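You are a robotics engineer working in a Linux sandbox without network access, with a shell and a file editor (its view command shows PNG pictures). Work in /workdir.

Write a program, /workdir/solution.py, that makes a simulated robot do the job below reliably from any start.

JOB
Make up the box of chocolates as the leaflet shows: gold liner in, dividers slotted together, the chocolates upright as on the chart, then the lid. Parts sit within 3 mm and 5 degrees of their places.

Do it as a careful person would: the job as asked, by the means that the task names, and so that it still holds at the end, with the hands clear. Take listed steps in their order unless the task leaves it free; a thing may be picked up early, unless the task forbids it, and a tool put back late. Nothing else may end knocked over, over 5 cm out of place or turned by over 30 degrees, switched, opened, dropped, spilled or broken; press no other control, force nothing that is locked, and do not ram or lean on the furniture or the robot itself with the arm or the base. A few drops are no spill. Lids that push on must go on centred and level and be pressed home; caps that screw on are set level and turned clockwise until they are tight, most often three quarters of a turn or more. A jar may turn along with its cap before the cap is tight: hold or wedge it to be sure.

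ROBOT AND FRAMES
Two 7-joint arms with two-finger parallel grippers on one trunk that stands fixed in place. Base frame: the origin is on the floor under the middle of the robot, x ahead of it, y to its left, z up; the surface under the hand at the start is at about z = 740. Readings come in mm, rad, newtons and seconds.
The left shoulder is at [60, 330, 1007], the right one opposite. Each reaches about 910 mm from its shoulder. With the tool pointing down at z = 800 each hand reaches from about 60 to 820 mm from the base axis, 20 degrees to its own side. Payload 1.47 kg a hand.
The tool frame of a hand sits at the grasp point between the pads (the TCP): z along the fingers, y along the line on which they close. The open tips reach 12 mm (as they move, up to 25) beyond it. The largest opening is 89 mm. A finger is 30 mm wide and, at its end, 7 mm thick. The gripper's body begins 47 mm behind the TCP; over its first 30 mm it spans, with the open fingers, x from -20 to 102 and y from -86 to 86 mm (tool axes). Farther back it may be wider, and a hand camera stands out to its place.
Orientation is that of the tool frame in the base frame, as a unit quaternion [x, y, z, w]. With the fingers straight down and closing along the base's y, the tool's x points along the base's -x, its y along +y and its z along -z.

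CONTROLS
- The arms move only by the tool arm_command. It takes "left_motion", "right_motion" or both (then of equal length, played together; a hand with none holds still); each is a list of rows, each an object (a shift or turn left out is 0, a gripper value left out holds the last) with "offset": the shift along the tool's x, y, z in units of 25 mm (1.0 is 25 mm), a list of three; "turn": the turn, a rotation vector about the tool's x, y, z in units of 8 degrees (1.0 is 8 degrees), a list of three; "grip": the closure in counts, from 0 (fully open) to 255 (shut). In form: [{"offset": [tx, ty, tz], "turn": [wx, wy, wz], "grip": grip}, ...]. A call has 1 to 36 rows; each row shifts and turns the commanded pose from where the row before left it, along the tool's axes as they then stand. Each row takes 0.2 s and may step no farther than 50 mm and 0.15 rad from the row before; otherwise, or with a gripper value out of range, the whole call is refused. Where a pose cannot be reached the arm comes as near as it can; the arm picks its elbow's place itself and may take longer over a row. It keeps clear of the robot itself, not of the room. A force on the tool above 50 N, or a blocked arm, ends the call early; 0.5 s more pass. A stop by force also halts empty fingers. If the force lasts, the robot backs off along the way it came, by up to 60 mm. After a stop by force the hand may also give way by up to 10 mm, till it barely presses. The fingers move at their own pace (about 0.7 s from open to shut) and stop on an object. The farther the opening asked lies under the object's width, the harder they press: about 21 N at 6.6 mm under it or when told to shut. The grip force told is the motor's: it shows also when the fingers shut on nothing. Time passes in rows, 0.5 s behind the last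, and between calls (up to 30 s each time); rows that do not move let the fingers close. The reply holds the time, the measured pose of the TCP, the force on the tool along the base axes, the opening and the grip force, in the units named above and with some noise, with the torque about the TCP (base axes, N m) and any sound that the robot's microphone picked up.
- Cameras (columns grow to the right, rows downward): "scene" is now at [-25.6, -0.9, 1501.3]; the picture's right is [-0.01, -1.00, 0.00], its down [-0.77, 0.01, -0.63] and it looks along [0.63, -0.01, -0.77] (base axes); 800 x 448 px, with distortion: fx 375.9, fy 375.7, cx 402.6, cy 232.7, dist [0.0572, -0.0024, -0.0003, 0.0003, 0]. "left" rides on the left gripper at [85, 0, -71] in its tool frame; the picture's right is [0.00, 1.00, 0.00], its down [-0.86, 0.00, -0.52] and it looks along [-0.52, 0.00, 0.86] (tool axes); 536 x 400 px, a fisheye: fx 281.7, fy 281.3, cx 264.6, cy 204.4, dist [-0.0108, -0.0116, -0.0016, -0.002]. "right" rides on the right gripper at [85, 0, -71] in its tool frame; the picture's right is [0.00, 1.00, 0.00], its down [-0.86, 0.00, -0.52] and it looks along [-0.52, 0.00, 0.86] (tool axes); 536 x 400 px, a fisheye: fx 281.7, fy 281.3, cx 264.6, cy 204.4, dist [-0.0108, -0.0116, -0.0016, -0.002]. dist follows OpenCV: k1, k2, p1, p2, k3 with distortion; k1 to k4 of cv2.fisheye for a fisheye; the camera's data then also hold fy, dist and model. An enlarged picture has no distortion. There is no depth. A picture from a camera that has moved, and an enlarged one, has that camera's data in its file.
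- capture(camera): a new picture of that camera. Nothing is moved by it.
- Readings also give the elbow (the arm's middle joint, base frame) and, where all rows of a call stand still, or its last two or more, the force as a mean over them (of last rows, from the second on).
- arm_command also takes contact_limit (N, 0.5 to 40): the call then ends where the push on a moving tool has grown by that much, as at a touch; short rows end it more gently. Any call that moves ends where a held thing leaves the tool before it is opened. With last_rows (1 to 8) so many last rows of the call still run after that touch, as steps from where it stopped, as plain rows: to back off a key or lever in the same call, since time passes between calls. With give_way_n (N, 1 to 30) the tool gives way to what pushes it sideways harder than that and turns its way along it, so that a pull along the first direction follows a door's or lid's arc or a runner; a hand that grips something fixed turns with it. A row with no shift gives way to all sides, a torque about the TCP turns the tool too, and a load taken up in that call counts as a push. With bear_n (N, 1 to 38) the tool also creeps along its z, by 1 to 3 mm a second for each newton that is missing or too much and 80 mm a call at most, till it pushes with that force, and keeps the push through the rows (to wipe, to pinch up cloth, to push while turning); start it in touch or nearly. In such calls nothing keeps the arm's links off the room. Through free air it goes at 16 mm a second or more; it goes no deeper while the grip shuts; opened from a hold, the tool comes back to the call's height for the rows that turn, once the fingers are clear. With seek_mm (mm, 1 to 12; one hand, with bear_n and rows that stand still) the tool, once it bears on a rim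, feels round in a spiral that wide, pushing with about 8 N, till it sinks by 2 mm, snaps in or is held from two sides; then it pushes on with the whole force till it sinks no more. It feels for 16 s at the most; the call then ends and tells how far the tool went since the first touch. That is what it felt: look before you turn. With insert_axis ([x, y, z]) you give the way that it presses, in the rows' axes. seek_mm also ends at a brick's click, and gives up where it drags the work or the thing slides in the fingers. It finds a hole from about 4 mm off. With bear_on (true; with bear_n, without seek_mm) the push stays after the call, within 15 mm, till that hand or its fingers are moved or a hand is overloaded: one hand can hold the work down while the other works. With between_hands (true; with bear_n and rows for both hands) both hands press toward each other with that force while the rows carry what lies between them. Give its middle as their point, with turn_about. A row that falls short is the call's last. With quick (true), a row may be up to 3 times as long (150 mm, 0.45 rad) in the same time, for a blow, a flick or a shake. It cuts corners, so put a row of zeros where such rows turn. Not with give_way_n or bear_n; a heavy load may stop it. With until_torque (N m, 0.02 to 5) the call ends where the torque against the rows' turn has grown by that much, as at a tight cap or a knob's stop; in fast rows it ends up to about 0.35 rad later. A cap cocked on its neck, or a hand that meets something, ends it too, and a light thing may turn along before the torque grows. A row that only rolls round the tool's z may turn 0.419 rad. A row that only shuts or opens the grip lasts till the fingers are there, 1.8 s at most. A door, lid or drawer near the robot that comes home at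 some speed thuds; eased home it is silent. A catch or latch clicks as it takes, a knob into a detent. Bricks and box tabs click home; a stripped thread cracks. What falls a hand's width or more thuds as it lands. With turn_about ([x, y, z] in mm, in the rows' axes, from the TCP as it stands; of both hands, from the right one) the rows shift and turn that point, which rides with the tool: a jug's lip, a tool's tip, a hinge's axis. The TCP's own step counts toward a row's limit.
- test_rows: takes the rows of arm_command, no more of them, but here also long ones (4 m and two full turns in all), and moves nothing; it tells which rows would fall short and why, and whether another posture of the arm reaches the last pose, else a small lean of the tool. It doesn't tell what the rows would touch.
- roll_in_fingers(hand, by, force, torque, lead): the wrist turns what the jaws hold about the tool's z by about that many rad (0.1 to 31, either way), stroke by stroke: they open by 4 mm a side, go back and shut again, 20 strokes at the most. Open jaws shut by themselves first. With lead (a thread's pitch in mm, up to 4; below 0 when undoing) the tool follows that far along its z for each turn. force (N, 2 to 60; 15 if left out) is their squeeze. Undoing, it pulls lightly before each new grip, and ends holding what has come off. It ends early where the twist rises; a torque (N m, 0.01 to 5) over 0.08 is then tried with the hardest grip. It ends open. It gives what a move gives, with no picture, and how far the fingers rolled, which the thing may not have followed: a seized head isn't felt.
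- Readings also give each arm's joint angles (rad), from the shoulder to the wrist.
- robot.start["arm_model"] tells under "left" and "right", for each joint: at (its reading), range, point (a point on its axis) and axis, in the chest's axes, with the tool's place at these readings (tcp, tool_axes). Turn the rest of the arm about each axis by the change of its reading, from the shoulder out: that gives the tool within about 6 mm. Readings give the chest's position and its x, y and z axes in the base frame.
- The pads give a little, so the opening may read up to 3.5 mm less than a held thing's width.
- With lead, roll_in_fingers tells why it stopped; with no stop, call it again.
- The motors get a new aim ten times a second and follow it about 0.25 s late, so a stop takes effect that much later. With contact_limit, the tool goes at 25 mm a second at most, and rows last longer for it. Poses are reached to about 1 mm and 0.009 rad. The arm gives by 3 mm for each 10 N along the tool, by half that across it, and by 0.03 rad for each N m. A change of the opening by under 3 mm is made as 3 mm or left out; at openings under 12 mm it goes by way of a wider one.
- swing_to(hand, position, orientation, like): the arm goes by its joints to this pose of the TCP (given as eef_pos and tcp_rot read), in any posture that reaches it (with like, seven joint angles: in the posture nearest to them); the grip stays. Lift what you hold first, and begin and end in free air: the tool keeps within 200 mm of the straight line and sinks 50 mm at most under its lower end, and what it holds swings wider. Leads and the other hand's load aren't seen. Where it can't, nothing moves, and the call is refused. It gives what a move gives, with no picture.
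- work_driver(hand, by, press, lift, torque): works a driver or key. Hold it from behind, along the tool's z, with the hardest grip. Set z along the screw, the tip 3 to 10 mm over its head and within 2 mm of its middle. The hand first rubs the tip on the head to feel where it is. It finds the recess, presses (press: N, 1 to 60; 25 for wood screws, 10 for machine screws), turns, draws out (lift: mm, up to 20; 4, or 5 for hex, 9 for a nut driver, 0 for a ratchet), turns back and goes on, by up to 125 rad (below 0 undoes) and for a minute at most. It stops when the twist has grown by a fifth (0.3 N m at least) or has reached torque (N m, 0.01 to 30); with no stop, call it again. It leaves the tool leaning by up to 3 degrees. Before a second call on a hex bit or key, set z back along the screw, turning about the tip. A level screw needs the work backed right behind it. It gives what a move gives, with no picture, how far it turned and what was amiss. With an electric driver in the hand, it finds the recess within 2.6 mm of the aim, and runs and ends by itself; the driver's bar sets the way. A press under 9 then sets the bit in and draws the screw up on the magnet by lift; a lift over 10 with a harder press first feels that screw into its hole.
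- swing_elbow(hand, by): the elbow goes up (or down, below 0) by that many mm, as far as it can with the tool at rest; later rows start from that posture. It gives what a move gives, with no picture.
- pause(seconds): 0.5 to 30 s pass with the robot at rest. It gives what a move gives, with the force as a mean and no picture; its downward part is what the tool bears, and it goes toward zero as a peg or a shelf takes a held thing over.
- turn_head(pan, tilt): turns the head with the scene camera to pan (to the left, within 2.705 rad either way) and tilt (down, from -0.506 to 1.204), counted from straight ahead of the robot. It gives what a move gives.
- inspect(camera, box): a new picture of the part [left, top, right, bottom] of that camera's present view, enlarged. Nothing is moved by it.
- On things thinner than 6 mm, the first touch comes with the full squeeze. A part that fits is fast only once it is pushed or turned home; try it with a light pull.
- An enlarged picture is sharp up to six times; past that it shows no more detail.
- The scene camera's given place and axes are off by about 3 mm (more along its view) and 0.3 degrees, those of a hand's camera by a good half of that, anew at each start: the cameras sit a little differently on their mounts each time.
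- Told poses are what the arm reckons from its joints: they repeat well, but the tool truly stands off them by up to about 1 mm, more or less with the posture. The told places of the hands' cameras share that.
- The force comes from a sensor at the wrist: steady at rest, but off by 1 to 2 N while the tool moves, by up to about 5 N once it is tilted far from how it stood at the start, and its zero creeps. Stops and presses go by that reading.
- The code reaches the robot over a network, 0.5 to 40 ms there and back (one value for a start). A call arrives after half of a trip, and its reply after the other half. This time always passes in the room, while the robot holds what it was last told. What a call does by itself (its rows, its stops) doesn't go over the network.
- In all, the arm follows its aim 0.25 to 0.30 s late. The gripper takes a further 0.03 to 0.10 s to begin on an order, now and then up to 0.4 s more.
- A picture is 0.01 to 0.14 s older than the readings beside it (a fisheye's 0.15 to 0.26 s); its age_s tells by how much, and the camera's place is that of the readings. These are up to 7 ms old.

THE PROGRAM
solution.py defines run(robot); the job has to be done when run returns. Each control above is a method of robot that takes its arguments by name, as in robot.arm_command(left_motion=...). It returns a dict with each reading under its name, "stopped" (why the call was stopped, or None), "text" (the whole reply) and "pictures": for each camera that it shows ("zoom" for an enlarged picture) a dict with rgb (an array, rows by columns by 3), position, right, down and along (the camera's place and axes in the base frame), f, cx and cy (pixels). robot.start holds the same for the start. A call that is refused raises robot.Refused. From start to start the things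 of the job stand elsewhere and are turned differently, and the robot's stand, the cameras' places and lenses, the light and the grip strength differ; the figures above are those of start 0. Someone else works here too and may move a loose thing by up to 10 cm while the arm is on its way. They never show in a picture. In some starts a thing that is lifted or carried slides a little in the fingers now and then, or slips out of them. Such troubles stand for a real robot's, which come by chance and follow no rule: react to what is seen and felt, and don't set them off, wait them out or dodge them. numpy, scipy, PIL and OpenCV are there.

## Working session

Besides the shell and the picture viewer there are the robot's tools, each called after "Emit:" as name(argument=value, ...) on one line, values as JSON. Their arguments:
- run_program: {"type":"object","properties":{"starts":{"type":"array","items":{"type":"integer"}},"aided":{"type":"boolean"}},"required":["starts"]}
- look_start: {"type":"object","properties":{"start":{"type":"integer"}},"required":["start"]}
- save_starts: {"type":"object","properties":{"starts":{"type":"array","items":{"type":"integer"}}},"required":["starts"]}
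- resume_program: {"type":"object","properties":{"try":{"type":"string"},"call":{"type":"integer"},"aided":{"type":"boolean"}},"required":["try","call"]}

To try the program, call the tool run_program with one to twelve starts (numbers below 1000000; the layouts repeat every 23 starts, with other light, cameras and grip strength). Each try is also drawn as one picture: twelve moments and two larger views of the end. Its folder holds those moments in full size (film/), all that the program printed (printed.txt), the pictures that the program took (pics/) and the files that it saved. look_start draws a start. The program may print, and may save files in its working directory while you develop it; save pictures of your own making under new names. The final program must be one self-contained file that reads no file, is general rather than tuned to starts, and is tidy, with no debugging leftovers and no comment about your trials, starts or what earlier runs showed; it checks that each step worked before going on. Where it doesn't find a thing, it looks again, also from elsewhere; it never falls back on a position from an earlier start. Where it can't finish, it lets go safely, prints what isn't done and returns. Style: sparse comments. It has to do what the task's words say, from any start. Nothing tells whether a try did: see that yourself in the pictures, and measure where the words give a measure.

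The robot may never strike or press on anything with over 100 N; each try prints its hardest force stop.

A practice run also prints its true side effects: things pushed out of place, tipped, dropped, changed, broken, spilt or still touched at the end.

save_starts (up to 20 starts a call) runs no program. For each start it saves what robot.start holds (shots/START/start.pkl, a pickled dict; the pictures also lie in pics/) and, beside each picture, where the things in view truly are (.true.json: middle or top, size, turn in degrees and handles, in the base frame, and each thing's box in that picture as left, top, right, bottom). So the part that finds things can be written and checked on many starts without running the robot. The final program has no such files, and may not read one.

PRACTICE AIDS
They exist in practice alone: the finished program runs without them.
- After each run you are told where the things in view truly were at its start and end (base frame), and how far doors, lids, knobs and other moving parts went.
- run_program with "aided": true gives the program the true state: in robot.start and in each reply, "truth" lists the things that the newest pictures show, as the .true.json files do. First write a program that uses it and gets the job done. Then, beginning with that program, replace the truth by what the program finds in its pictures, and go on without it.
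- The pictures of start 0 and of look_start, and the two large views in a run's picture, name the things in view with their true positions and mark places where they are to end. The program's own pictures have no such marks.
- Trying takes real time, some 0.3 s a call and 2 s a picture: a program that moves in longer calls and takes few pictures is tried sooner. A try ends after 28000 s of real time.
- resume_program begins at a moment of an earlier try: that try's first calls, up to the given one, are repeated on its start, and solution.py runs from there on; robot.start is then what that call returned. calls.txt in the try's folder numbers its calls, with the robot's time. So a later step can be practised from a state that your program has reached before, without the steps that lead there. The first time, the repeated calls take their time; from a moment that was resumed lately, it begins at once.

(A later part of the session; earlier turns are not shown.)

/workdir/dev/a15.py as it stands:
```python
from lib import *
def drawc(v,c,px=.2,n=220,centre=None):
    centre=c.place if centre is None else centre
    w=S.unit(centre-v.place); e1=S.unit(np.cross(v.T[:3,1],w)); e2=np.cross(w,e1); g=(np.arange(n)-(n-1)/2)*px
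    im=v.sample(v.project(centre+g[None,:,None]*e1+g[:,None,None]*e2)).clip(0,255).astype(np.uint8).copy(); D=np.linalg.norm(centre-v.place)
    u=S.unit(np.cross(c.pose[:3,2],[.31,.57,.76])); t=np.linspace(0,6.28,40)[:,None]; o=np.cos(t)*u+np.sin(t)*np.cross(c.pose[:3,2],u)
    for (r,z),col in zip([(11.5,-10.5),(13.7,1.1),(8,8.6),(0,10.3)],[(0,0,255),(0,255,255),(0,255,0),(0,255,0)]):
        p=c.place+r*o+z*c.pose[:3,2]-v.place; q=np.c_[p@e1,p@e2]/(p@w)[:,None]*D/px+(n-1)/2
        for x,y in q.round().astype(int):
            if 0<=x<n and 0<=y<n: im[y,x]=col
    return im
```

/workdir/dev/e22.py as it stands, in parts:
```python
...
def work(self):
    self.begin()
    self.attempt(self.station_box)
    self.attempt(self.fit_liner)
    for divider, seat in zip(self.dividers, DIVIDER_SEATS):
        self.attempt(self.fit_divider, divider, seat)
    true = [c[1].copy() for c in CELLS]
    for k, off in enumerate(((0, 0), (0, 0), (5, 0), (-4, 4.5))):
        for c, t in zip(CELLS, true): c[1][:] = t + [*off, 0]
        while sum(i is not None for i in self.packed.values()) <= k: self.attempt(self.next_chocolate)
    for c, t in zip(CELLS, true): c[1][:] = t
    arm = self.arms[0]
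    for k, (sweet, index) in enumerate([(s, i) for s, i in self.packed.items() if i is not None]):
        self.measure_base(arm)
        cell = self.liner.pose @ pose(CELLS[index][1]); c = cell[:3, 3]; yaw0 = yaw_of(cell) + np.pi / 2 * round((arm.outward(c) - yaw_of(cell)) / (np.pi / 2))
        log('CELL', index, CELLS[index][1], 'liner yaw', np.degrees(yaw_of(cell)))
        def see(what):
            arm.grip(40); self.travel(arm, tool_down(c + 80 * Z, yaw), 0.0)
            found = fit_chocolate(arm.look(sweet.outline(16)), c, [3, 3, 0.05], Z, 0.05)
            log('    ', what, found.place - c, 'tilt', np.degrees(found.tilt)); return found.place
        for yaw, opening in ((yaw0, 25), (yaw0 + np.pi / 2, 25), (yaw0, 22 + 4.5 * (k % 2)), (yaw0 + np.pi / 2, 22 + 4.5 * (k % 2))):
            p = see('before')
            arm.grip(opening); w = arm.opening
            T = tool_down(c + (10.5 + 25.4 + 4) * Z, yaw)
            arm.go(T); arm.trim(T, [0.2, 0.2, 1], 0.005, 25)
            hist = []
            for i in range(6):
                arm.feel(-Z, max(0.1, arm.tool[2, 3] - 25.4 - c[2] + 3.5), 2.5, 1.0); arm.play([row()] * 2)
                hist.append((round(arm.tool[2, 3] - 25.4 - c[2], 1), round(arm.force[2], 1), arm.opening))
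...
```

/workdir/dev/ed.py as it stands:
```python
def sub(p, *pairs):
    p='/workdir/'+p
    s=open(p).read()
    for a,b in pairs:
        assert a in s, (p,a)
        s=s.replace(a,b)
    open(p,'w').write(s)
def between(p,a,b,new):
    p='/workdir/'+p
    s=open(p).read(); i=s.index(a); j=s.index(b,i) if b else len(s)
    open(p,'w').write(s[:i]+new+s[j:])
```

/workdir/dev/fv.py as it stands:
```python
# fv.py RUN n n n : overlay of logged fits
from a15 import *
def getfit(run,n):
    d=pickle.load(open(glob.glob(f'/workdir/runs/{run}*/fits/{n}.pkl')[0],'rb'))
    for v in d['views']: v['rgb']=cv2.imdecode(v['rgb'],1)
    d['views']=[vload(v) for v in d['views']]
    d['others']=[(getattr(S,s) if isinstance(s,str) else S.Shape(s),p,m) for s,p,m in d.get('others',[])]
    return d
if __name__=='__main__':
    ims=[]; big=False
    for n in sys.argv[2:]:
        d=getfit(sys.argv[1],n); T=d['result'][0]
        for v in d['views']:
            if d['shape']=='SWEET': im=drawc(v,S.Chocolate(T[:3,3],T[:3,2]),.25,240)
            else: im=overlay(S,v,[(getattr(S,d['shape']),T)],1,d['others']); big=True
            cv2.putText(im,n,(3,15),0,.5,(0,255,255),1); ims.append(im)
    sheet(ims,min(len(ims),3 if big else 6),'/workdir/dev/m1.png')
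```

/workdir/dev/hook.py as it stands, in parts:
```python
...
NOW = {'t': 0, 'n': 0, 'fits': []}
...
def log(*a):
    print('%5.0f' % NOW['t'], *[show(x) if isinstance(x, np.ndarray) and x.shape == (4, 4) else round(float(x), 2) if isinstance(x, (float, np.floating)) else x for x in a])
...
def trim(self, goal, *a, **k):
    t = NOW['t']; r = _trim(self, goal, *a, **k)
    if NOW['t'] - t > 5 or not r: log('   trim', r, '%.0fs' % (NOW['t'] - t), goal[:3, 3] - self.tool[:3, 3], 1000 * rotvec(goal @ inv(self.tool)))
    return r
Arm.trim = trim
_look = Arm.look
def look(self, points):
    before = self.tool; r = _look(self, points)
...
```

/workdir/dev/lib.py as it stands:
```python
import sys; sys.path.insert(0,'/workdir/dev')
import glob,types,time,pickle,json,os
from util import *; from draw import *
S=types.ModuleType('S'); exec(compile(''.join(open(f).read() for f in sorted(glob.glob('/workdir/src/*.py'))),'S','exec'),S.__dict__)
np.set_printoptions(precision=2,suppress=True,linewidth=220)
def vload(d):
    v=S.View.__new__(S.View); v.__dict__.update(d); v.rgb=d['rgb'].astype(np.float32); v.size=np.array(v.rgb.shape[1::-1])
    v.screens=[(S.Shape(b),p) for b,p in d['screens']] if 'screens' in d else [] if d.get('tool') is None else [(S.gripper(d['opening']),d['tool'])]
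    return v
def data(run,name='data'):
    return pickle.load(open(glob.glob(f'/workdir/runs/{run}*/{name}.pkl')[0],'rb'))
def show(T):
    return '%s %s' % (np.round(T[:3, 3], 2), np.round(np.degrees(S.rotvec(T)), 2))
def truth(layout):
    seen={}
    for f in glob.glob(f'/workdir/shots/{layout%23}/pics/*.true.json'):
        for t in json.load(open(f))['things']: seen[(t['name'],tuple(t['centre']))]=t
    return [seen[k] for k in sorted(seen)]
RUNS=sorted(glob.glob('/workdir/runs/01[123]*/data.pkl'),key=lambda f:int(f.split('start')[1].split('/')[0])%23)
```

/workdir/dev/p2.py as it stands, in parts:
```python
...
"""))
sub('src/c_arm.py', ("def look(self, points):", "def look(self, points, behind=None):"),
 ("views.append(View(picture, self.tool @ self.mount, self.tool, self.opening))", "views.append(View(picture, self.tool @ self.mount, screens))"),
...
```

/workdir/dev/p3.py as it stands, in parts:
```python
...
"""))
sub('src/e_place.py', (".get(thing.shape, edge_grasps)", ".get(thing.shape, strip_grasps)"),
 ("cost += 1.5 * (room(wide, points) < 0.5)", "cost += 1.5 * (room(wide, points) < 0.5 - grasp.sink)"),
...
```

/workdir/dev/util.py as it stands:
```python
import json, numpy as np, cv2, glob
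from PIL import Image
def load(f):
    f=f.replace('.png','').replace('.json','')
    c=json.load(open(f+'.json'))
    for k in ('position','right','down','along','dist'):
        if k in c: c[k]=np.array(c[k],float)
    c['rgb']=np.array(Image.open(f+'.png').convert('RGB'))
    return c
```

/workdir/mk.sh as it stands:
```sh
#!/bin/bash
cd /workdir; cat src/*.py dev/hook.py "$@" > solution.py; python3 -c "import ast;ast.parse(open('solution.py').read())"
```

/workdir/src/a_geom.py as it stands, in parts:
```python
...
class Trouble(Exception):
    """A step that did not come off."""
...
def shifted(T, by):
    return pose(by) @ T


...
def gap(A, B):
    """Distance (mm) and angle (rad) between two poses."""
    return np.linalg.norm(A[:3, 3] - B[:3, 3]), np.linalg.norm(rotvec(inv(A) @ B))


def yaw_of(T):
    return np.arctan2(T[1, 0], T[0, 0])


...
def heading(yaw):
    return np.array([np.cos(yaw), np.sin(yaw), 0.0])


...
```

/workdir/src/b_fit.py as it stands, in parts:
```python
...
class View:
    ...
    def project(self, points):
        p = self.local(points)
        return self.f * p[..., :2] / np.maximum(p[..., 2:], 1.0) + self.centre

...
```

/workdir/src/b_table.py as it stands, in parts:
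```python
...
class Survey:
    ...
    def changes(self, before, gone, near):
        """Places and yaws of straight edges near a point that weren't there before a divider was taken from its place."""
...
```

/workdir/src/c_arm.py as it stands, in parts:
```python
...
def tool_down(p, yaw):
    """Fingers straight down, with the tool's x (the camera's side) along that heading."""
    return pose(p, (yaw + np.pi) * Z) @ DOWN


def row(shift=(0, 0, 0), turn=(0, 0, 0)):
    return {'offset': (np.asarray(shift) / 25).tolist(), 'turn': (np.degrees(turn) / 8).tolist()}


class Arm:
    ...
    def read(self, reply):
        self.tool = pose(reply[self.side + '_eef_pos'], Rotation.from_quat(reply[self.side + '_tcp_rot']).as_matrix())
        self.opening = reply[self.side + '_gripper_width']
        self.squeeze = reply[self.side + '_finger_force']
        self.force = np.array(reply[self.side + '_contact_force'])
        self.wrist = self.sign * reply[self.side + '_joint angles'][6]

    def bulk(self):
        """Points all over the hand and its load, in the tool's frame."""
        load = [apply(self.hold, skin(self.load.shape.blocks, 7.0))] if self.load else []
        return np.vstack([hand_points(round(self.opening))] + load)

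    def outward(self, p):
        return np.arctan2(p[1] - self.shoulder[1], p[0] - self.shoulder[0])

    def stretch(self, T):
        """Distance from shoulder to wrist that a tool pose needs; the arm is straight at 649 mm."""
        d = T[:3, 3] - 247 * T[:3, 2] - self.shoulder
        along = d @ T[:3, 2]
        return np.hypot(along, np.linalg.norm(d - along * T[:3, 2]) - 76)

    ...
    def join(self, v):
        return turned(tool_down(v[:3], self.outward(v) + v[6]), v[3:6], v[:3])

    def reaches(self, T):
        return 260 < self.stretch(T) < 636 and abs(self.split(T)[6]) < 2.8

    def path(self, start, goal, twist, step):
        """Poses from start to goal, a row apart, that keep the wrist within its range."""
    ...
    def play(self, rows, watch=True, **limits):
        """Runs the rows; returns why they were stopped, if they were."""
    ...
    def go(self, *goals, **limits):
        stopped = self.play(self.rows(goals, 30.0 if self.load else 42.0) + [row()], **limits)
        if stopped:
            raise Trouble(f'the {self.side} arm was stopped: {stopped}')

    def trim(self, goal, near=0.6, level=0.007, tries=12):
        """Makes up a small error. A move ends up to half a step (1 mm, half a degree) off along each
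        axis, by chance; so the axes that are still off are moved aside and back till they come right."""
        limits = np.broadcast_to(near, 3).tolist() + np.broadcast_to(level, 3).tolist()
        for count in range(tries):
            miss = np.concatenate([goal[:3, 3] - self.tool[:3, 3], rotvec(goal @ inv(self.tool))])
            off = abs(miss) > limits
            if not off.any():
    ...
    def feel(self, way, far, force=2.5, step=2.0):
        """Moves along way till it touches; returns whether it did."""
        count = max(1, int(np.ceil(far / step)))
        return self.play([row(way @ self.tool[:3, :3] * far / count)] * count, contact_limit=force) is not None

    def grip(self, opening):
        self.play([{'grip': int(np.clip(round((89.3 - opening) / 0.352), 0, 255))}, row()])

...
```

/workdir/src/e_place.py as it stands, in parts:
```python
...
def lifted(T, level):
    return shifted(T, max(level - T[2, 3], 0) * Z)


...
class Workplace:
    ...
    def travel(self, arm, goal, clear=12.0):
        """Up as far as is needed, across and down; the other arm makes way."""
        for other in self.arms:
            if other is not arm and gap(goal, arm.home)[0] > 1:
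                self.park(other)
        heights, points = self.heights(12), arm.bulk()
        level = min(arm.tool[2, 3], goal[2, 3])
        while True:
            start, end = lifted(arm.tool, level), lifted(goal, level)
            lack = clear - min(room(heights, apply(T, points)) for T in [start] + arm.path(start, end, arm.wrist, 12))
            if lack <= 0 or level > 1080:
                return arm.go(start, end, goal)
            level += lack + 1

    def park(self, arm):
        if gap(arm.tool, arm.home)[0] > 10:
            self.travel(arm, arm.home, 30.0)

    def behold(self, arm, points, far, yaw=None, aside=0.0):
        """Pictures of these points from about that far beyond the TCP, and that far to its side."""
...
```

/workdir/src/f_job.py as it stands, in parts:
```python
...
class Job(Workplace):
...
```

```bash
cd /workdir && for s in 104 107; do grep -v "fit #\|stop \|trim\|picked" runs/028_start$s/log.txt | sed -n '/pack_choc/,$p' | cut -c1-230 | grep -v "^ *File\|\^" | head -95; done
```

```text
  318 pack_chocolate chocolate [475.44  87.06 758.92]
  338 set_aside
  343 pack_chocolate chocolate [512.09  85.06 758.5 ]
  364   release [-0.28 -0.42 10.35] [  1.37  -1.12 -90.87]
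  366   landed [-0.11 -0.19 -0.02] [  0.01  -0.18 -90.37] gold foil 3.19
  366 pack_chocolate chocolate [571.65 -38.7  758.49]
  395   release [ 0.27  0.04 11.06] [  1.58  -0.81 -90.51]
  397   landed [-0.49  0.86 -0.01] [ -0.82  -0.07 -90.52] green tea 4.2
  397 pack_chocolate chocolate [570.42  47.47 758.59]
  419   release [ 0.6   0.08 12.86] [ -1.6   -0.43 -89.88]
  421   landed [ 0.41  1.19 -0.01] [ -0.41   0.07 -90.4 ] green tea 4.29
  421 pack_chocolate chocolate [362.61 230.55 750.46]
Traceback (most recent call last):
Refused: row 3 steps farther than a row can; nothing moved
  428 end, real 298 s
  292 pack_chocolate chocolate [425.22 120.66 750.84]
  320   release [-0.02  0.38 10.91] [  0.47   0.47 -89.68]
  323   landed [0.64 0.08 0.01] [  0.28  -0.04 -89.68] green tea 5.0
  323 pack_chocolate chocolate [776.3    8.86 760.49]
  340 set_aside
  348 pack_chocolate chocolate [536.54 125.95 758.54]
  369   release [-0.13 -0.13 11.23] [  0.7    1.5  -90.33]
  371   landed [0.3  0.63 0.  ] [  0.02  -0.06 -89.76] gold foil 3.28
  371 pack_chocolate chocolate [365.64  84.69 751.  ]
  388   TROUBLE the chocolate slipped in the fingers
  398 look_round 10 box [569.14   0.49 744.56] [-0.18 -0.28 90.01] board [645.23  30.68 740.05] [-0.    0.    0.05]
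  398 pack_chocolate chocolate [767.73  87.88 760.64]
  409   TROUBLE a chocolate is not where it was
  420 look_round 10 box [569.05   0.46 744.61] [-0.18 -0.31 90.03] board [645.23  30.68 740.05] [-0.    0.    0.05]
  420 pack_chocolate chocolate [727.7   26.08 760.78]
  440 set_aside
  448 pack_chocolate chocolate [536.61 126.29 758.54]
  473   release [ 0.28 -0.42 10.58] [  0.91   1.43 -89.48]
  476   landed [ 0.61 -0.15  0.  ] [ -0.01   0.58 -89.61] raspberry 2.78
  476 pack_chocolate chocolate [365.82  85.43 750.21]
  505   release [-0.13  0.65 11.65] [  1.97  -0.44 -89.08]
  507   landed [-0.36  0.48 -0.02] [  0.27  -0.18 -89.59] gold foil 3.45
  509 CELL 2 [21.  42.  12.6] liner yaw 89.68
  512      before [-0.73 -0.12 -0.01] tilt 2.36
  538   closing along [-0.01 -1.  ] opening 24.8 off [ 0.58 -0.33] [(3.4, 0.1, 25.2), (3.3, 0.1, 25.2), (3.2, 0.5, 25.2), (3.2, 0.4, 25.2), (3.2, 0.4, 25.2), (3.2, 0.4, 25.2)] [0.  0.5 0.4]
  539     shut 18.8 6.9 [-0.4  0.2  4.9]
  542     lifted 19.2 0.1 [-0.2  0.4 -0.3] None
  551      before [-1.31  0.32 -0.01] tilt 1.8
  579   closing along [ 1. -0.] opening 25.2 off [0.48 0.07] [(4.8, -0.1, 25.2), (4.6, -0.2, 25.2), (4.4, -0.1, 25.2), (4.2, 0.0, 25.2), (4.1, 0.0, 25.2), (3.6, -0.1, 25.2)] [ 0.   0.7 -0.1]
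  580     shut 21.2 5.4 [-1.2  1.3  3. ]
  581     lifted 18.0 0.0 [-0.4  0.6  0.1] stopped in row 5 (left hand): the held thing left the tool; the commanded pose is now the measured one
  590      before [-1.14  0.97  0.  ] tilt 2.26
  611   closing along [-0.01 -1.  ] opening 22.0 off [ 0.58 -0.13] [(6.2, -0.1, 22.5), (5.3, -0.1, 22.5), (4.9, 0.4, 22.5), (4.9, 0.4, 22.5), (4.8, 0.2, 22.5), (4.8, 0.4, 22.8)] [-0.3  0.8  0.4]
  613     shut 20.5 2.6 [-0.7  1.4  3.1]
  614     lifted 18.8 0.1 [ 0.   0.6 -0.6] stopped in row 4 (left hand): the held thing left the tool; the commanded pose is now the measured one
  622      before [-2.31 -0.99 -0.  ] tilt 4.0
  644   closing along [ 1. -0.] opening 22.8 off [0.38 0.17] [(7.0, 0.2, 22.8), (6.6, -0.1, 22.8), (5.8, 0.1, 22.8), (5.5, -0.1, 22.8), (5.3, -0.1, 22.8), (4.8, 0.0, 22.8)] [0.  0.3 0. ]
  645     shut 19.5 1.9 [-0.5  0.4  2.7]
  648     lifted 18.8 0.1 [-0.2  0.6  0.1] None
  655      last [0.48 0.37 0.  ] tilt 0.97
  660 CELL 7 [63.   0.  12.6] liner yaw 89.73
  663      before [-1.1  -0.78 -0.02] tilt 0.57
  696   closing along [-0.01 -1.  ] opening 24.8 off [ 0.88 -0.22] [(3.2, -0.1, 24.8), (3.0, 0.3, 24.8), (2.9, 0.2, 25.2), (2.8, 0.0, 24.8), (2.7, 0.1, 25.2), (2.7, 0.1, 25.2)] [-0.4  0.6  0.1]
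  697     shut 17.2 4.4 [-0.3  0.1  5.2]
  698     lifted 18.8 0.0 [-0.2  0.7 -0.2] stopped in row 6 (left hand): the held thing left the tool; the commanded pose is now the measured one
  707      before [-2.05  0.36 -0.01] tilt 0.89
  728   closing along [ 1.   -0.01] opening 24.8 off [ 0.08 -0.02] [(5.7, 0.4, 24.8), (5.7, 0.2, 24.8), (5.7, 0.3, 24.8), (5.7, 0.6, 24.8), (5.7, 0.7, 24.8), (5.7, 0.6, 24.8)] [0.1 0.7 0.6]
  730     shut 19.5 1.3 [-0.6  0.6  1.2]
  732     lifted 18.8 0.0 [ 0.   0.6 -0.2] None
  742      before [-0.95  0.57  0.  ] tilt 1.06
  777   closing along [-0.01 -1.  ] opening 26.8 off [0.68 0.28] [(7.0, 0.9, 26.8), (7.0, 0.7, 26.8), (6.9, 1.2, 26.8), (6.9, 1.4, 26.8), (6.9, 1.5, 26.8), (7.0, 1.4, 26.8)] [-0.1  0.6  1.4]
  778     shut 18.8 0.1 [-0.2  0.8 -0.2]
  780     lifted 18.8 0.0 [-0.2  0.6 -0.3] None
  791      before [-0.46 -0.05  0.01] tilt 1.22
  816   closing along [ 1. -0.] opening 26.8 off [ 0.58 -0.22] [(6.8, 0.6, 26.8), (6.7, 0.7, 26.8), (6.6, 0.8, 26.8), (6.6, 0.6, 26.8), (6.6, 0.8, 26.8), (6.6, 0.8, 26.8)] [0.2 0.5 0.8]
  817     shut 18.8 0.6 [-0.4  0.6  0.4]
  820     lifted 18.8 0.0 [-0.2  0.7  0.1] None
  828      last [ 0.25  0.37 -0.02] tilt 1.24
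  832 CELL 11 [ 63.  -42.   12.6] liner yaw 89.56
  836      before [0.57 5.76 0.  ] tilt 4.36
  885   closing along [-0.01 -1.  ] opening 24.8 off [-0.17  0.46] [(9.4, 0.2, 24.8), (7.8, -0.1, 24.8), (6.9, 0.1, 24.8), (6.9, 0.3, 24.8), (6.9, 0.8, 24.8), (6.8, 1.0, 24.8)] [-0.3  0.6  1. ]
  886     shut 19.2 0.5 [-0.1  1.1  1.1]
  888     lifted 18.8 0.0 [-0.1  0.6 -0.2] None
  899      before [-0.01  0.62  0.02] tilt 3.93
  916   closing along [ 1.   -0.01] opening 24.8 off [0.43 0.26] [(5.8, 0.5, 24.8), (5.8, 0.6, 24.8), (5.8, 0.8, 24.8), (5.8, 0.7, 24.8), (5.8, 0.6, 24.8), (5.8, 0.7, 24.8)] [-0.2  0.4  0.7]
  917     shut 19.2 0.7 [0.4 0.2 2.2]
  919     lifted 18.8 0.1 [ 0.   0.5 -0.1] None
  930      before [-0.03  1.25  0.02] tilt 0.84
  951   closing along [-0.01 -1.  ] opening 21.5 off [0.53 0.16] [(5.4, 0.2, 21.5), (4.9, 0.4, 22.0), (4.8, 0.4, 22.0), (4.8, 0.5, 22.0), (4.8, 0.5, 22.0), (4.8, 0.5, 22.0)] [-0.1  0.5  0.5]
  952     shut 19.5 3.2 [-0.1  0.8  2.6]
  953     lifted 18.0 0.1 [-0.1  0.5  0. ] stopped in row 4 (left hand): the held thing left the tool; the commanded pose is now the measured one
  961      before [-1.62 -0.19  0.  ] tilt 0.99
  982   closing along [ 1.   -0.01] opening 22.0 off [0.23 0.26] [(6.5, 0.2, 22.0), (6.1, 0.2, 22.0), (5.7, 0.6, 22.0), (5.7, 0.5, 22.0), (5.5, 0.5, 22.0), (5.5, 0.8, 22.0)] [-0.4  0.6  0.8]
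  983     shut 20.0 1.6 [-0.6  0.7  2.5]
  985     lifted 19.2 0.0 [ 0.   0.4 -0.3] None
  993      last [-0.94 -0.23 -0.01] tilt 0.81
  997 CELL 4 [-63.    0.   12.6] liner yaw 89.31
 1001      before [-5.35 -4.24 -0.  ] tilt 0.61
 1021   closing along [-0.01 -1.  ] opening 25.2 off [ 0.94 -0.28] [(6.5, 0.2, 25.2), (6.1, 0.6, 25.2), (5.8, 0.2, 25.2), (4.8, 0.4, 25.2), (4.3, 0.2, 25.2), (4.0, 0.0, 25.2)] [-0.1  0.9  0. ]
 1022     shut 20.5 2.3 [0.1 0.3 2.6]
 1023     lifted 19.2 0.0 [-0.3  0.6 -0.2] stopped in row 4 (left hand): the held thing left the tool; the commanded pose is now the measured one
 1031      before [-6.57  0.6  -0.01] tilt 1.83
 1058   closing along [ 1.   -0.01] opening 25.2 off [0.24 0.02] [(9.2, 0.0, 25.2), (8.8, -0.1, 25.2), (8.0, 0.3, 25.2), (7.4, 0.0, 25.2), (6.5, 0.1, 25.2), (6.1, 0.1, 25.2)] [-0.1  0.7  0.1]
 1059     shut 19.2 0.4 [0.2 0.8 0.7]
 1061     lifted 19.2 0.0 [0.  0.7 0.1] None
 1071      before [-0.12  0.99  0.01] tilt 0.23
 1092   closing along [-0.02 -1.  ] opening 27.2 off [ 0.14 -0.38] [(6.8, 0.8, 26.8), (6.5, 0.9, 27.2), (6.5, 1.0, 26.8), (6.5, 1.1, 26.8), (6.2, 0.7, 27.2), (6.2, 0.9, 27.2)] [0.1 0.7 0.9]
 1093     shut 19.2 0.7 [-0.5  0.4  0.4]
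 1095     lifted 19.2 0.0 [-0.1  0.5 -0.3] None
 1106      before [0.05 0.85 0.03] tilt 3.31
 1128   closing along [ 1.   -0.01] opening 27.2 off [0.44 0.12] [(5.1, -0.4, 26.8), (2.2, -0.6, 26.5), (1.4, 0.0, 26.5), (1.2, -0.1, 26.5), (1.0, 0.0, 26.5), (0.8, 0.2, 26.5)] [-0.4  0.4  0.2]
 1129     shut 26.0 21.3 [-0.1  0.6  0. ]
 1131     lifted 26.0 19.8 [-0.2  0.3 -0.2] None
 1138      last [-0.54  1.33  0.01] tilt 0.19
 1142 end, real 770 s
```

```bash
cd /workdir && tail -32 runs/028_start104/log.txt | head -12 | cut -c1-250; grep -A12 "371 pack_choc" runs/028_start107/log.txt | cut -c1-250; grep -B1 -A4 "398 pack_choc" runs/028_start107/log.txt | cut -c1-250; tail -5 runs/028_start104/calls.txt
```

```text
  File "solution.py", line 1751, in work
    while sum(i is not None for i in self.packed.values()) <= k: self.attempt(self.next_chocolate)
                                                                 ~~~~~~~~~~~~^^^^^^^^^^^^^^^^^^^^^
  File "solution.py", line 1624, in attempt
    return step(*arguments)
  File "solution.py", line 1617, in next_chocolate
    self.pack_chocolate(min(held or self.sweets, key=lambda sweet: np.linalg.norm(sweet.place - self.box.place)))
    ~~~~~~~~~~~~~~~~~~~^^^^^^^^^^^^^^^^^^^^^^^^^^^^^^^^^^^^^^^^^^^^^^^^^^^^^^^^^^^^^^^^^^^^^^^^^^^^^^^^^^^^^^^^^^
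  File "solution.py", line 1702, in g
    r = f(self, *a, **k)
  File "solution.py", line 1549, in pack_chocolate
    grasp = self.pick(sweet)
  371 pack_chocolate chocolate [365.64  84.69 751.  ]
  374    fit #76 locate gold foil [366.25  84.62 750.69] [ 0.61 -0.08 -0.32] tilt 2 q 4.88
  374    fit #77 locate gold foil [366.27  84.56 750.49] [ 0.02 -0.05 -0.01] tilt 0 q 4.89
  377    fit #78 locate gold foil [366.    84.55 749.97] [-0.27 -0.02 -0.51] tilt 5 q 4.69
  377    fit #79 locate gold foil [366.08  84.33 750.49] [ 0.08 -0.21 -0.01] tilt 0 q 4.62
  377    fit #80 locate gold foil [366.1   84.53 750.16] [ 0.02  0.2  -0.33] tilt 4 q 4.76
  377    fit #81 locate gold foil [366.16  84.43 750.5 ] [ 0.06 -0.1  -0.  ] tilt 0 q 4.74
  386   picked left w 26.8 N 9.2 split [ 0.   -0.    0.   -0.11] stretch 317 turn None
  388    stop left stopped in row 4 (left hand): the held thing left the tool; the commanded pose is now the measured one [404.4  57.7 821.8] F [-0.3  0.2 -0.3] w 23.2
  388   TROUBLE the chocolate slipped in the fingers
  398 look_round 10 box [569.14   0.49 744.56] [-0.18 -0.28 90.01] board [645.23  30.68 740.05] [-0.    0.    0.05]
  398 pack_chocolate chocolate [767.73  87.88 760.64]
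  406    fit #82 locate raspberry [767.36  87.28 760.17] [-0.37 -0.6  -0.48] tilt 7 q 3.48
  398 look_round 10 box [569.14   0.49 744.56] [-0.18 -0.28 90.01] board [645.23  30.68 740.05] [-0.    0.    0.05]
  398 pack_chocolate chocolate [767.73  87.88 760.64]
  406    fit #82 locate raspberry [767.36  87.28 760.17] [-0.37 -0.6  -0.48] tilt 7 q 3.48
  406    fit #83 locate raspberry [767.2   87.13 760.48] [-0.15 -0.15 -0.02] tilt 0 q 3.3
  409    fit #84 locate None [768.47  87.36 760.33] [ 1.27  0.23 -0.15] tilt 75 q -1.86
  409   TROUBLE a chocolate is not where it was
328 424.6 s arm_command
329 425.4 s arm_command
330 425.4 s inspect
331 426.9 s arm_command
332 427.7 s arm_command
```

```bash
cd /workdir && grep -A12 "421 pack_choc" runs/028_start104/log.txt | cut -c1-250; cat dev/q2.py; cd dev; python3 - <<'E'
from lib import *
from fv import getfit
ims=[]
for n in (82,84):
    d=getfit('028_start107',n)
    for v in d['views']:
        im=np.uint8(v.rgb).copy(); uv=v.project(d['T']); cv2.circle(im,tuple(int(x) for x in uv),3,(0,0,255),1); ims.append(cv2.resize(im,(400,400))); print(v.place,v.T[:3,2],v.size,uv)
cv2.imwrite('m1.png',np.hstack(ims)[...,::-1])
E
```

```text
  421 pack_chocolate chocolate [362.61 230.55 750.46]
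  423    fit #82 locate white [362.26 229.12 751.04] [-0.35 -1.42  0.58] tilt 12 q 4.92
  423    fit #83 locate white [361.54 229.59 750.48] [-0.72  0.47 -0.02] tilt 0 q 4.52
  425    fit #84 locate white [363.08 229.45 751.21] [ 1.55 -0.14  0.72] tilt 11 q 4.96
  425    fit #85 locate white [362.2  229.95 750.49] [-0.88  0.5  -0.01] tilt 0 q 4.48
  425    fit #86 locate white [362.16 229.37 750.4 ] [-0.05 -0.58 -0.09] tilt 9 q 4.71
  425    fit #87 locate white [362.04 229.81 750.49] [-0.11  0.44 -0.01] tilt 0 q 4.29
Traceback (most recent call last):
  File "solution.py", line 1735, in run
    _run(robot)
    ~~~~^^^^^^^
  File "solution.py", line 1647, in run
    Job(robot).work()
from fv import *
ims=[]
for a in sys.argv[1:]:
    run,n=a.split(':'); d=getfit('025_start'+run if len(run)==3 else run,n); T=d['result'][0]
    for v in d['views']:
        im=drawc(v,S.Chocolate(T[:3,3],T[:3,2]),.25,240); cv2.putText(im,a[-7:]+' %.1f'%d['result'][1],(3,15),0,.5,(0,255,255),1); ims.append(im)
sheet(ims,min(len(ims),6),'/workdir/dev/m1.png')
[778.24  21.95 907.27] [-0.5   0.14 -0.85] [536 536] [357.57 319.69]
[827.76  71.19 921.06] [-0.26  0.06 -0.96] [536 536] [283.36 242.14]
```

View /workdir/dev/m1.png

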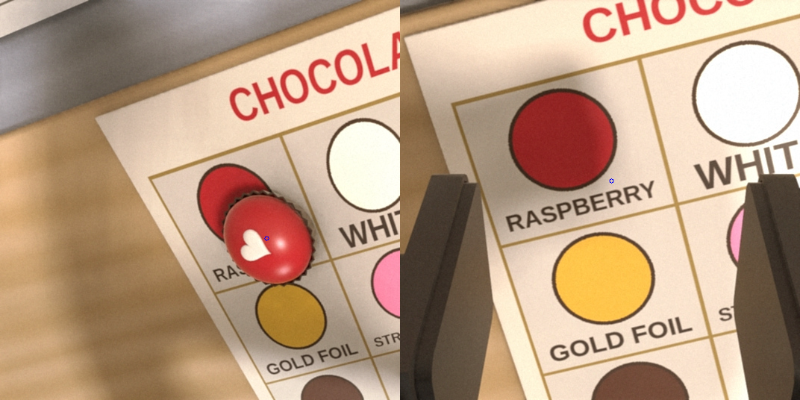

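```bash
cd /workdir && ls runs/028_start104 runs/028_start104/film | head -40; python3 - <<'E'
import sys; sys.path.insert(0,'/workdir/dev')
from lib import *
from fv import getfit
for n in (82,84):
    d=getfit('028_start104',n)
    for v in d['views']: print(show(v.screens[0][1]), np.degrees(S.yaw_of(v.screens[0][1])))
E
tail -c 600 runs/028_start104/printed.txt
```

```text
runs/028_start104:
calls.txt
film
film.png
fits
log.txt
pics
printed.txt
solution.py
survey1.pkl

runs/028_start104/film:
00_0s.png
01_20s.png
02_48s.png
03_68s.png
04_92s.png
05_120s.png
06_158s.png
07_197s.png
08_248s.png
09_292s.png
10_364s.png
11_428s.png
[372.8 123.4 826.2] [157.81  86.1    0.  ] 57.22987060244374
[373.4 123.3 826.2] [157.99  86.01   0.18] 57.12949862170205
```

View /workdir/runs/028_start104/film.png

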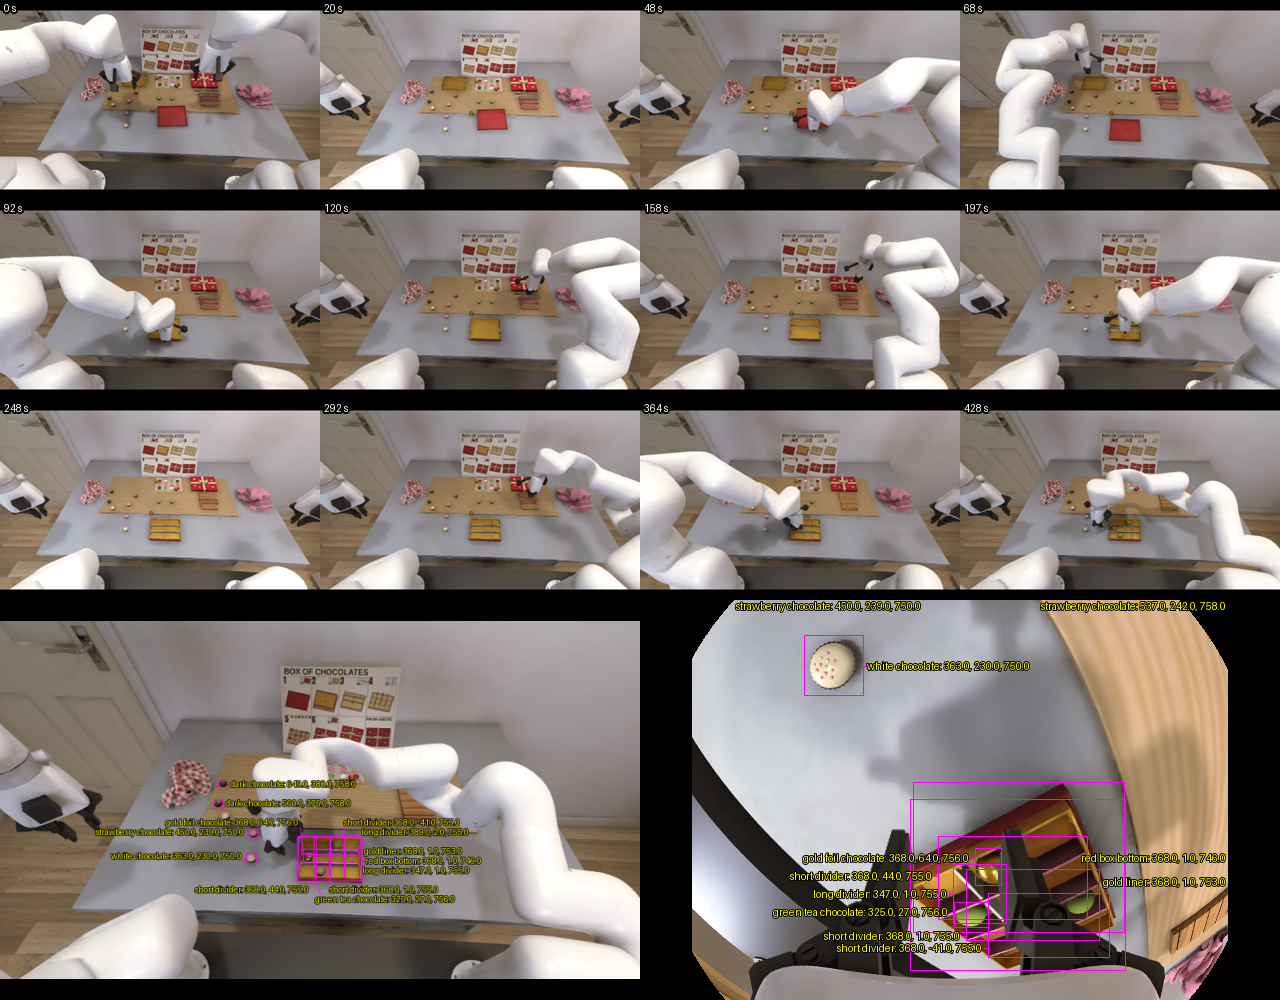

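```bash
cd /workdir
cat > dev/e23.py <<'E'

def work(self):
    for arm in self.arms: self.park(arm) if False else arm.go(arm.home)
    why = {}
    for arm in self.arms:
        log(arm.side, 'joints', arm.reply[arm.side + '_joint angles'], arm.reply[arm.side + '_elbow'])
        for twist in (-2.7, -1.4, 0, 1.4, 2.7):
            out = []
            for x in (240, 280, 320, 380, 460, 560):
                line = ''
                for y in range(560, -281, -60):
                    T = arm.join(np.array([x, y * arm.sign, 785, 0, 0, 0, twist * arm.sign]))
                    if arm.stretch(T) > 636: line += ' '; continue
                    rows = arm.rows([lifted(T, 850), T], 60.0)
                    rows = rows if len(rows) <= 36 else None
                    if rows is None: line += '?'; continue
                    r = self.robot.test_rows(**{arm.side + '_motion': rows})
                    t = str(r.get(arm.side + ' hand would fall short'))
                    if t in ('None', '[]', 'False') or t.startswith('no'): line += '.'
                    else:
                        k = ''.join(c for c in t if not c.isdigit())[:200]
                        line += why.setdefault(k, (chr(65 + len(why)), t))[0]
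                out.append(line)
            log(twist, '|'.join(out))
    for k, v in why.items(): log(v[0], v[1][:300])
Job.work = work
E
./mk.sh dev/e23.py
```

```text
(no output)
```

Emit:
run_program(starts=[104])

```text
start 104: the program ran to its end; ended at 42 s after 795 calls; force stops 0; side effects: none; picture: runs/029_start104/film.png
truly, at the start (base frame, mm): red box bottom middle [438.0, -38.0, 752.0], turned -86.0 degrees; gold liner middle [737.0, 230.0, 758.0], turned -90.0 degrees; long divider middle [620.0, -280.0, 762.0], turned -90.0 degrees; long divider middle [650.0, -280.0, 762.0], turned -90.0 degrees; short divider middle [530.0, -280.0, 762.0], turned -90.0 degrees; short divider middle [560.0, -280.0, 762.0], turned -90.0 degrees; short divider middle [590.0, -280.0, 762.0], turned -90.0 degrees; raspberry chocolate middle [613.0, 205.0, 758.0], turned 133.0 degrees; white chocolate middle [363.0, 230.0, 750.0], turned -30.0 degrees; green tea chocolate middle [570.0, 46.0, 758.0], turned -106.0 degrees; dark chocolate middle [560.0, 375.0, 758.0], turned -90.0 degrees; gold foil chocolate middle [476.0, 86.0, 758.0], turned 36.0 degrees; strawberry chocolate middle [537.0, 242.0, 758.0], turned 118.0 degrees; strawberry chocolate middle [450.0, 239.0, 750.0], turned 178.0 degrees; gold foil chocolate middle [761.0, 70.0, 760.0], turned 156.0 degrees; dark chocolate middle [649.0, 380.0, 758.0], turned 83.0 degrees
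truly, at the end (base frame, mm): red box bottom middle [438.0, -38.0, 752.0], turned -86.0 degrees; gold liner middle [737.0, 230.0, 758.0], turned -90.0 degrees; long divider middle [620.0, -280.0, 762.0], turned -90.0 degrees; long divider middle [650.0, -280.0, 762.0], turned -90.0 degrees; short divider middle [530.0, -280.0, 762.0], turned -90.0 degrees; short divider middle [560.0, -280.0, 762.0], turned -90.0 degrees; short divider middle [590.0, -280.0, 762.0], turned -90.0 degrees; raspberry chocolate middle [613.0, 205.0, 758.0], turned 133.0 degrees; white chocolate middle [363.0, 230.0, 750.0], turned -30.0 degrees; green tea chocolate middle [570.0, 46.0, 758.0], turned -106.0 degrees; dark chocolate middle [560.0, 375.0, 758.0], turned -90.0 degrees; gold foil chocolate middle [476.0, 86.0, 758.0], turned 36.0 degrees; strawberry chocolate middle [537.0, 242.0, 758.0], turned 118.0 degrees; strawberry chocolate middle [450.0, 239.0, 750.0], turned 178.0 degrees; gold foil chocolate middle [761.0, 70.0, 760.0], turned 156.0 degrees; dark chocolate middle [649.0, 380.0, 758.0], turned 83.0 degrees
```

```bash
cd /workdir && cat runs/029_start104/log.txt | cut -c1-330 | head -50
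```

```text
   14 left joints [-0.485, -0.599, -0.152, 2.48, -0.087, 1.253, 0.082] [-52.1, 279.8, 1278.0]
   14 -2.7 .......????????|.......????????|........???????|........???????|.........????? |..........???  
   14 -1.4 ...............|...............|...............|...............|.............. |.............  
   14 0 ...............|...............|...............|...............|.............. |.............  
   14 1.4 ...............|...............|...............|...............|.............. |.............  
   14 2.7 ...ABA.........|...............|...............|...............|.............. |.............  
   14 right joints [0.0, -0.703, -0.531, 2.466, -0.344, 1.321, 0.339] [-94.9, -357.1, 1259.8]
   14 -2.7 .......????????|.......????????|.......????????|........???????|.........????? |..........???  
   14 -1.4 ...............|...............|...............|...............|.............. |.............  
   14 0 ...............|...............|...............|...............|.............. |.............  
   14 1.4 ...............|...............|...............|...............|.............. |.............  
   14 2.7 ...CCA.........|...............|...............|...............|.............. |.............  
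   14 A row 22 (row 22: joint 4, 7 at its end (1 is at the shoulder); short by 30.0 mm and 0.0 rad; another posture of the arm reaches the last pose)
   14 B row 18, 19 (row 18: joint 4, 7 at its end (1 is at the shoulder); short by 10.0 mm and 0.0 rad; another posture of the arm reaches the last pose)
   14 C row 21, 22 (row 21: the arm would meet the robot's body; short by 11.0 mm and 0.0 rad; another posture of the arm reaches the last pose)
   14 end, real 79 s
```

```bash
cd /workdir && cat > solution.py <<'E'
def run(robot):
    r = robot.pause(seconds=0.5)
    print(r['right_joint angles'], r['right_elbow'], r['right_eef_pos'])
    r = robot.test_rows(right_motion=[{'offset': [1, 0, 0]}] * 5)
    print(r['text'][-500:])
    r = robot.arm_command(right_motion=[{'offset': [1, 0, 0]}] * 4)
    print(r['stopped'], r['text'][:300], r['right_joint angles'], r['right_elbow'], r['right_eef_pos'])
    import pickle
    print([(j['range']) if isinstance(j, dict) else j for j in [pickle.load(open('/workdir/shots/0/start.pkl','rb'))['arm_model']['right']['range']]])
E
sed -n '318,332p' runs/028_start104/calls.txt | tr '\n' ';'
```

```text
318 414.1 s inspect;319 414.6 s inspect;320 415.8 s arm_command;321 417.1 s arm_command;322 419.1 s arm_command;323 420.2 s arm_command;324 421.4 s arm_command;325 421.4 s inspect;326 423.1 s arm_command;327 423.1 s inspect;328 424.6 s arm_command;329 425.4 s arm_command;330 425.4 s inspect;331 426.9 s arm_command;332 427.7 s arm_command;
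```

Emit:
resume_program(try="runs/028_start104", call=332)

```text
start 104: the program ran to its end; ended at 429 s after 3 calls; force stops 0; side effects: none; picture: runs/030_start104/film.png
truly, at the start (base frame, mm): red box bottom middle [438.0, -38.0, 752.0], turned -86.0 degrees; gold liner middle [737.0, 230.0, 758.0], turned -90.0 degrees; long divider middle [620.0, -280.0, 762.0], turned -90.0 degrees; long divider middle [650.0, -280.0, 762.0], turned -90.0 degrees; short divider middle [530.0, -280.0, 762.0], turned -90.0 degrees; short divider middle [560.0, -280.0, 762.0], turned -90.0 degrees; short divider middle [590.0, -280.0, 762.0], turned -90.0 degrees; raspberry chocolate middle [613.0, 205.0, 758.0], turned 133.0 degrees; white chocolate middle [363.0, 230.0, 750.0], turned -30.0 degrees; green tea chocolate middle [570.0, 46.0, 758.0], turned -106.0 degrees; dark chocolate middle [560.0, 375.0, 758.0], turned -90.0 degrees; gold foil chocolate middle [476.0, 86.0, 758.0], turned 36.0 degrees; strawberry chocolate middle [537.0, 242.0, 758.0], turned 118.0 degrees; strawberry chocolate middle [450.0, 239.0, 750.0], turned 178.0 degrees; gold foil chocolate middle [761.0, 70.0, 760.0], turned 156.0 degrees; dark chocolate middle [649.0, 380.0, 758.0], turned 83.0 degrees
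truly, at the end (base frame, mm): red box bottom middle [368.0, 1.0, 746.0], turned -90.0 degrees; gold liner middle [368.0, 1.0, 753.0], turned -90.0 degrees; long divider middle [389.0, 2.0, 755.0], turned -90.0 degrees; long divider middle [347.0, 1.0, 755.0], turned -90.0 degrees; short divider middle [368.0, 1.0, 755.0], turned -180.0 degrees; short divider middle [368.0, -41.0, 755.0], turned -180.0 degrees; short divider middle [368.0, 44.0, 755.0], turned -180.0 degrees; raspberry chocolate middle [613.0, 205.0, 758.0], turned 133.0 degrees; white chocolate middle [363.0, 230.0, 750.0], turned -30.0 degrees; green tea chocolate middle [325.0, 27.0, 756.0], turned -89.0 degrees; dark chocolate middle [560.0, 375.0, 758.0], turned -90.0 degrees; gold foil chocolate middle [368.0, 64.0, 756.0], turned 24.0 degrees; strawberry chocolate middle [537.0, 242.0, 758.0], turned 118.0 degrees; strawberry chocolate middle [450.0, 239.0, 750.0], turned 178.0 degrees; gold foil chocolate middle [761.0, 70.0, 760.0], turned 156.0 degrees; dark chocolate middle [649.0, 380.0, 758.0], turned 83.0 degrees
[3.058, -1.353, -1.566, 1.782, -1.36, 1.531, 0.698] [348.9, -301.9, 1070.9] [373.4, 123.1, 826.2]
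right hand would fall short: row 1, 2, 3, 4, 5 (row 1: joint 1 at its end (1 is at the shoulder); short by 24.0 mm and 0.0 rad; another posture of the arm reaches the last pose)
None time_s: 429.5
left_eef_pos: [298.3, 520.2, 998.6]
left_tcp_rot: [0.944, 0.329, 0.0, 0.002]
left_contact_force: [0.0, 0.7, -0.8]
left_torque: [-0.1, -0.01, 0.0]
left_gripper_width: 34.0
left_finger_force: 0.1
left_joint angles: [-0.56, -0.595, -0.096, 2.482, -0.052, 1.255, 0.047]
left_elbow: [-45.0,  [3.058, -1.353, -1.566, 1.778, -1.358, 1.532, 0.695] [348.9, -300.9, 1071.0] [374.4, 123.1, 827.0]
[[[-3.05433, 3.05433], [-2.02458, 2.05949], [-3.05433, 3.05433], [-0.05236, 3.15905], [-3.05433, 3.05433], [-1.65806, 3.10669], [-3.05433, 3.05433]]]
```

```bash
cd /workdir/dev && python3 - <<'E'
from ed import *
sub('src/c_arm.py',
("""        self.wrist = self.sign * reply[self.side + '_joint angles'][6]
""","""        self.wrist = self.sign * reply[self.side + '_joint angles'][6]
        self.elbow = np.array(reply[self.side + '_elbow'])
"""),
("260 < self.stretch(T) < 636","170 < self.stretch(T) < 636"),
("""        if stopped:
            raise Trouble(f'the {self.side} arm was stopped: {stopped}')
""","""        if stopped:
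            raise Trouble(f'the {self.side} arm was stopped: {stopped}')
        if max(np.divide(gap(self.tool, goals[-1]), (6, 0.06))) > 1:
            raise Trouble(f'the {self.side} arm fell short')

    def raise_elbow(self, sway):
        \"\"\"Move by move the elbow sags to one side, which brings the shoulder to the end of its range.\"\"\"
        if abs((self.elbow - self.shoulder) @ heading(self.outward(self.tool[:3, 3]) + np.pi / 2)) > sway:
            self.read(self.robot.swing_elbow(hand=self.side, by=300))
"""))
sub('src/e_place.py',
("""        heights, points = self.heights(12), arm.bulk()
        level = min(""","""        if not arm.load:
            arm.raise_elbow(140)
        heights, points = self.heights(12), arm.bulk()
        level = min("""),
("""            self.travel(arm, arm.home, 30.0)
""","""            self.travel(arm, arm.home, 30.0)
            arm.raise_elbow(100)
"""))
s=open('hook.py').read()
s=s.replace("_look = Arm.look\n","""_raise = Arm.raise_elbow
def raise_elbow(self, sway):
    e, t, T = self.elbow, NOW['t'], self.tool; _raise(self, sway)
    if NOW['t'] > t: log('   elbow', self.side, e, self.elbow, '%.1fs' % (NOW['t'] - t), gap(T, self.tool)[0], self.reply[self.side + '_joint angles'])
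Arm.raise_elbow = raise_elbow
_look = Arm.look
""")
open('hook.py','w').write(s)
s=open('e22.py').read()
i=s.index("        for yaw, opening in")
s=s[:i]+'''        for n, (opening, force, wider) in enumerate(((25.3, 8, 0), (25.3, 14, 0), (24, 4, 27.5), (26, 8, 0))):
            yaw = yaw0 + np.pi / 2 * ((n + k) % 2)
            p = see('before')
            arm.grip(opening); w = arm.opening
            T = tool_down(c + (10.5 + 25.4 + 4) * Z, yaw)
            arm.go(T); arm.trim(T, [0.25, 0.25, 1] , 0.007, 15)
            hist = []
            for i in range(2):
                arm.feel(-Z, max(0.1, arm.tool[2, 3] - 25.4 - c[2] + 2), force if i == 0 or not wider else 10, 1.0); arm.play([row()] * 2)
                hist.append((round(arm.tool[2, 3] - 25.4 - c[2], 1), round(arm.force[2], 1), arm.opening))
                if wider and i == 0: arm.grip(wider); hist.append((round(arm.tool[2, 3] - 25.4 - c[2], 1), round(arm.squeeze, 1), arm.opening))
            log('  closing along', arm.tool[:2, 1], (opening, force, wider), w, 'off', (arm.tool[:3, 3] - c)[:2], [tuple(map(float, h)) for h in hist])
            arm.grip(21); a = (arm.opening, arm.squeeze, arm.force)
            r = arm.play([row(-2 * Z)] * 8 + [row()]); log('    shut', *a, 'lifted', arm.opening, arm.squeeze, arm.force)
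            arm.feel(-Z, max(0.1, arm.tool[2, 3] - (c[2] + 7.6 + 25.4 + 2)), 2.5, 1.0); arm.grip(34); arm.go(shifted(arm.tool, 20 * Z))
        see('last')
    for arm in self.arms: self.park(arm)
Job.work = work
'''
s=s.replace("((0, 0), (0, 0), (5, 0), (-4, 4.5))","((0, 0), (0, 0), (0, 0))")
open('e22.py','w').write(s)
E
cd ..; ./mk.sh dev/e22.py
```

```text
(no output)
```

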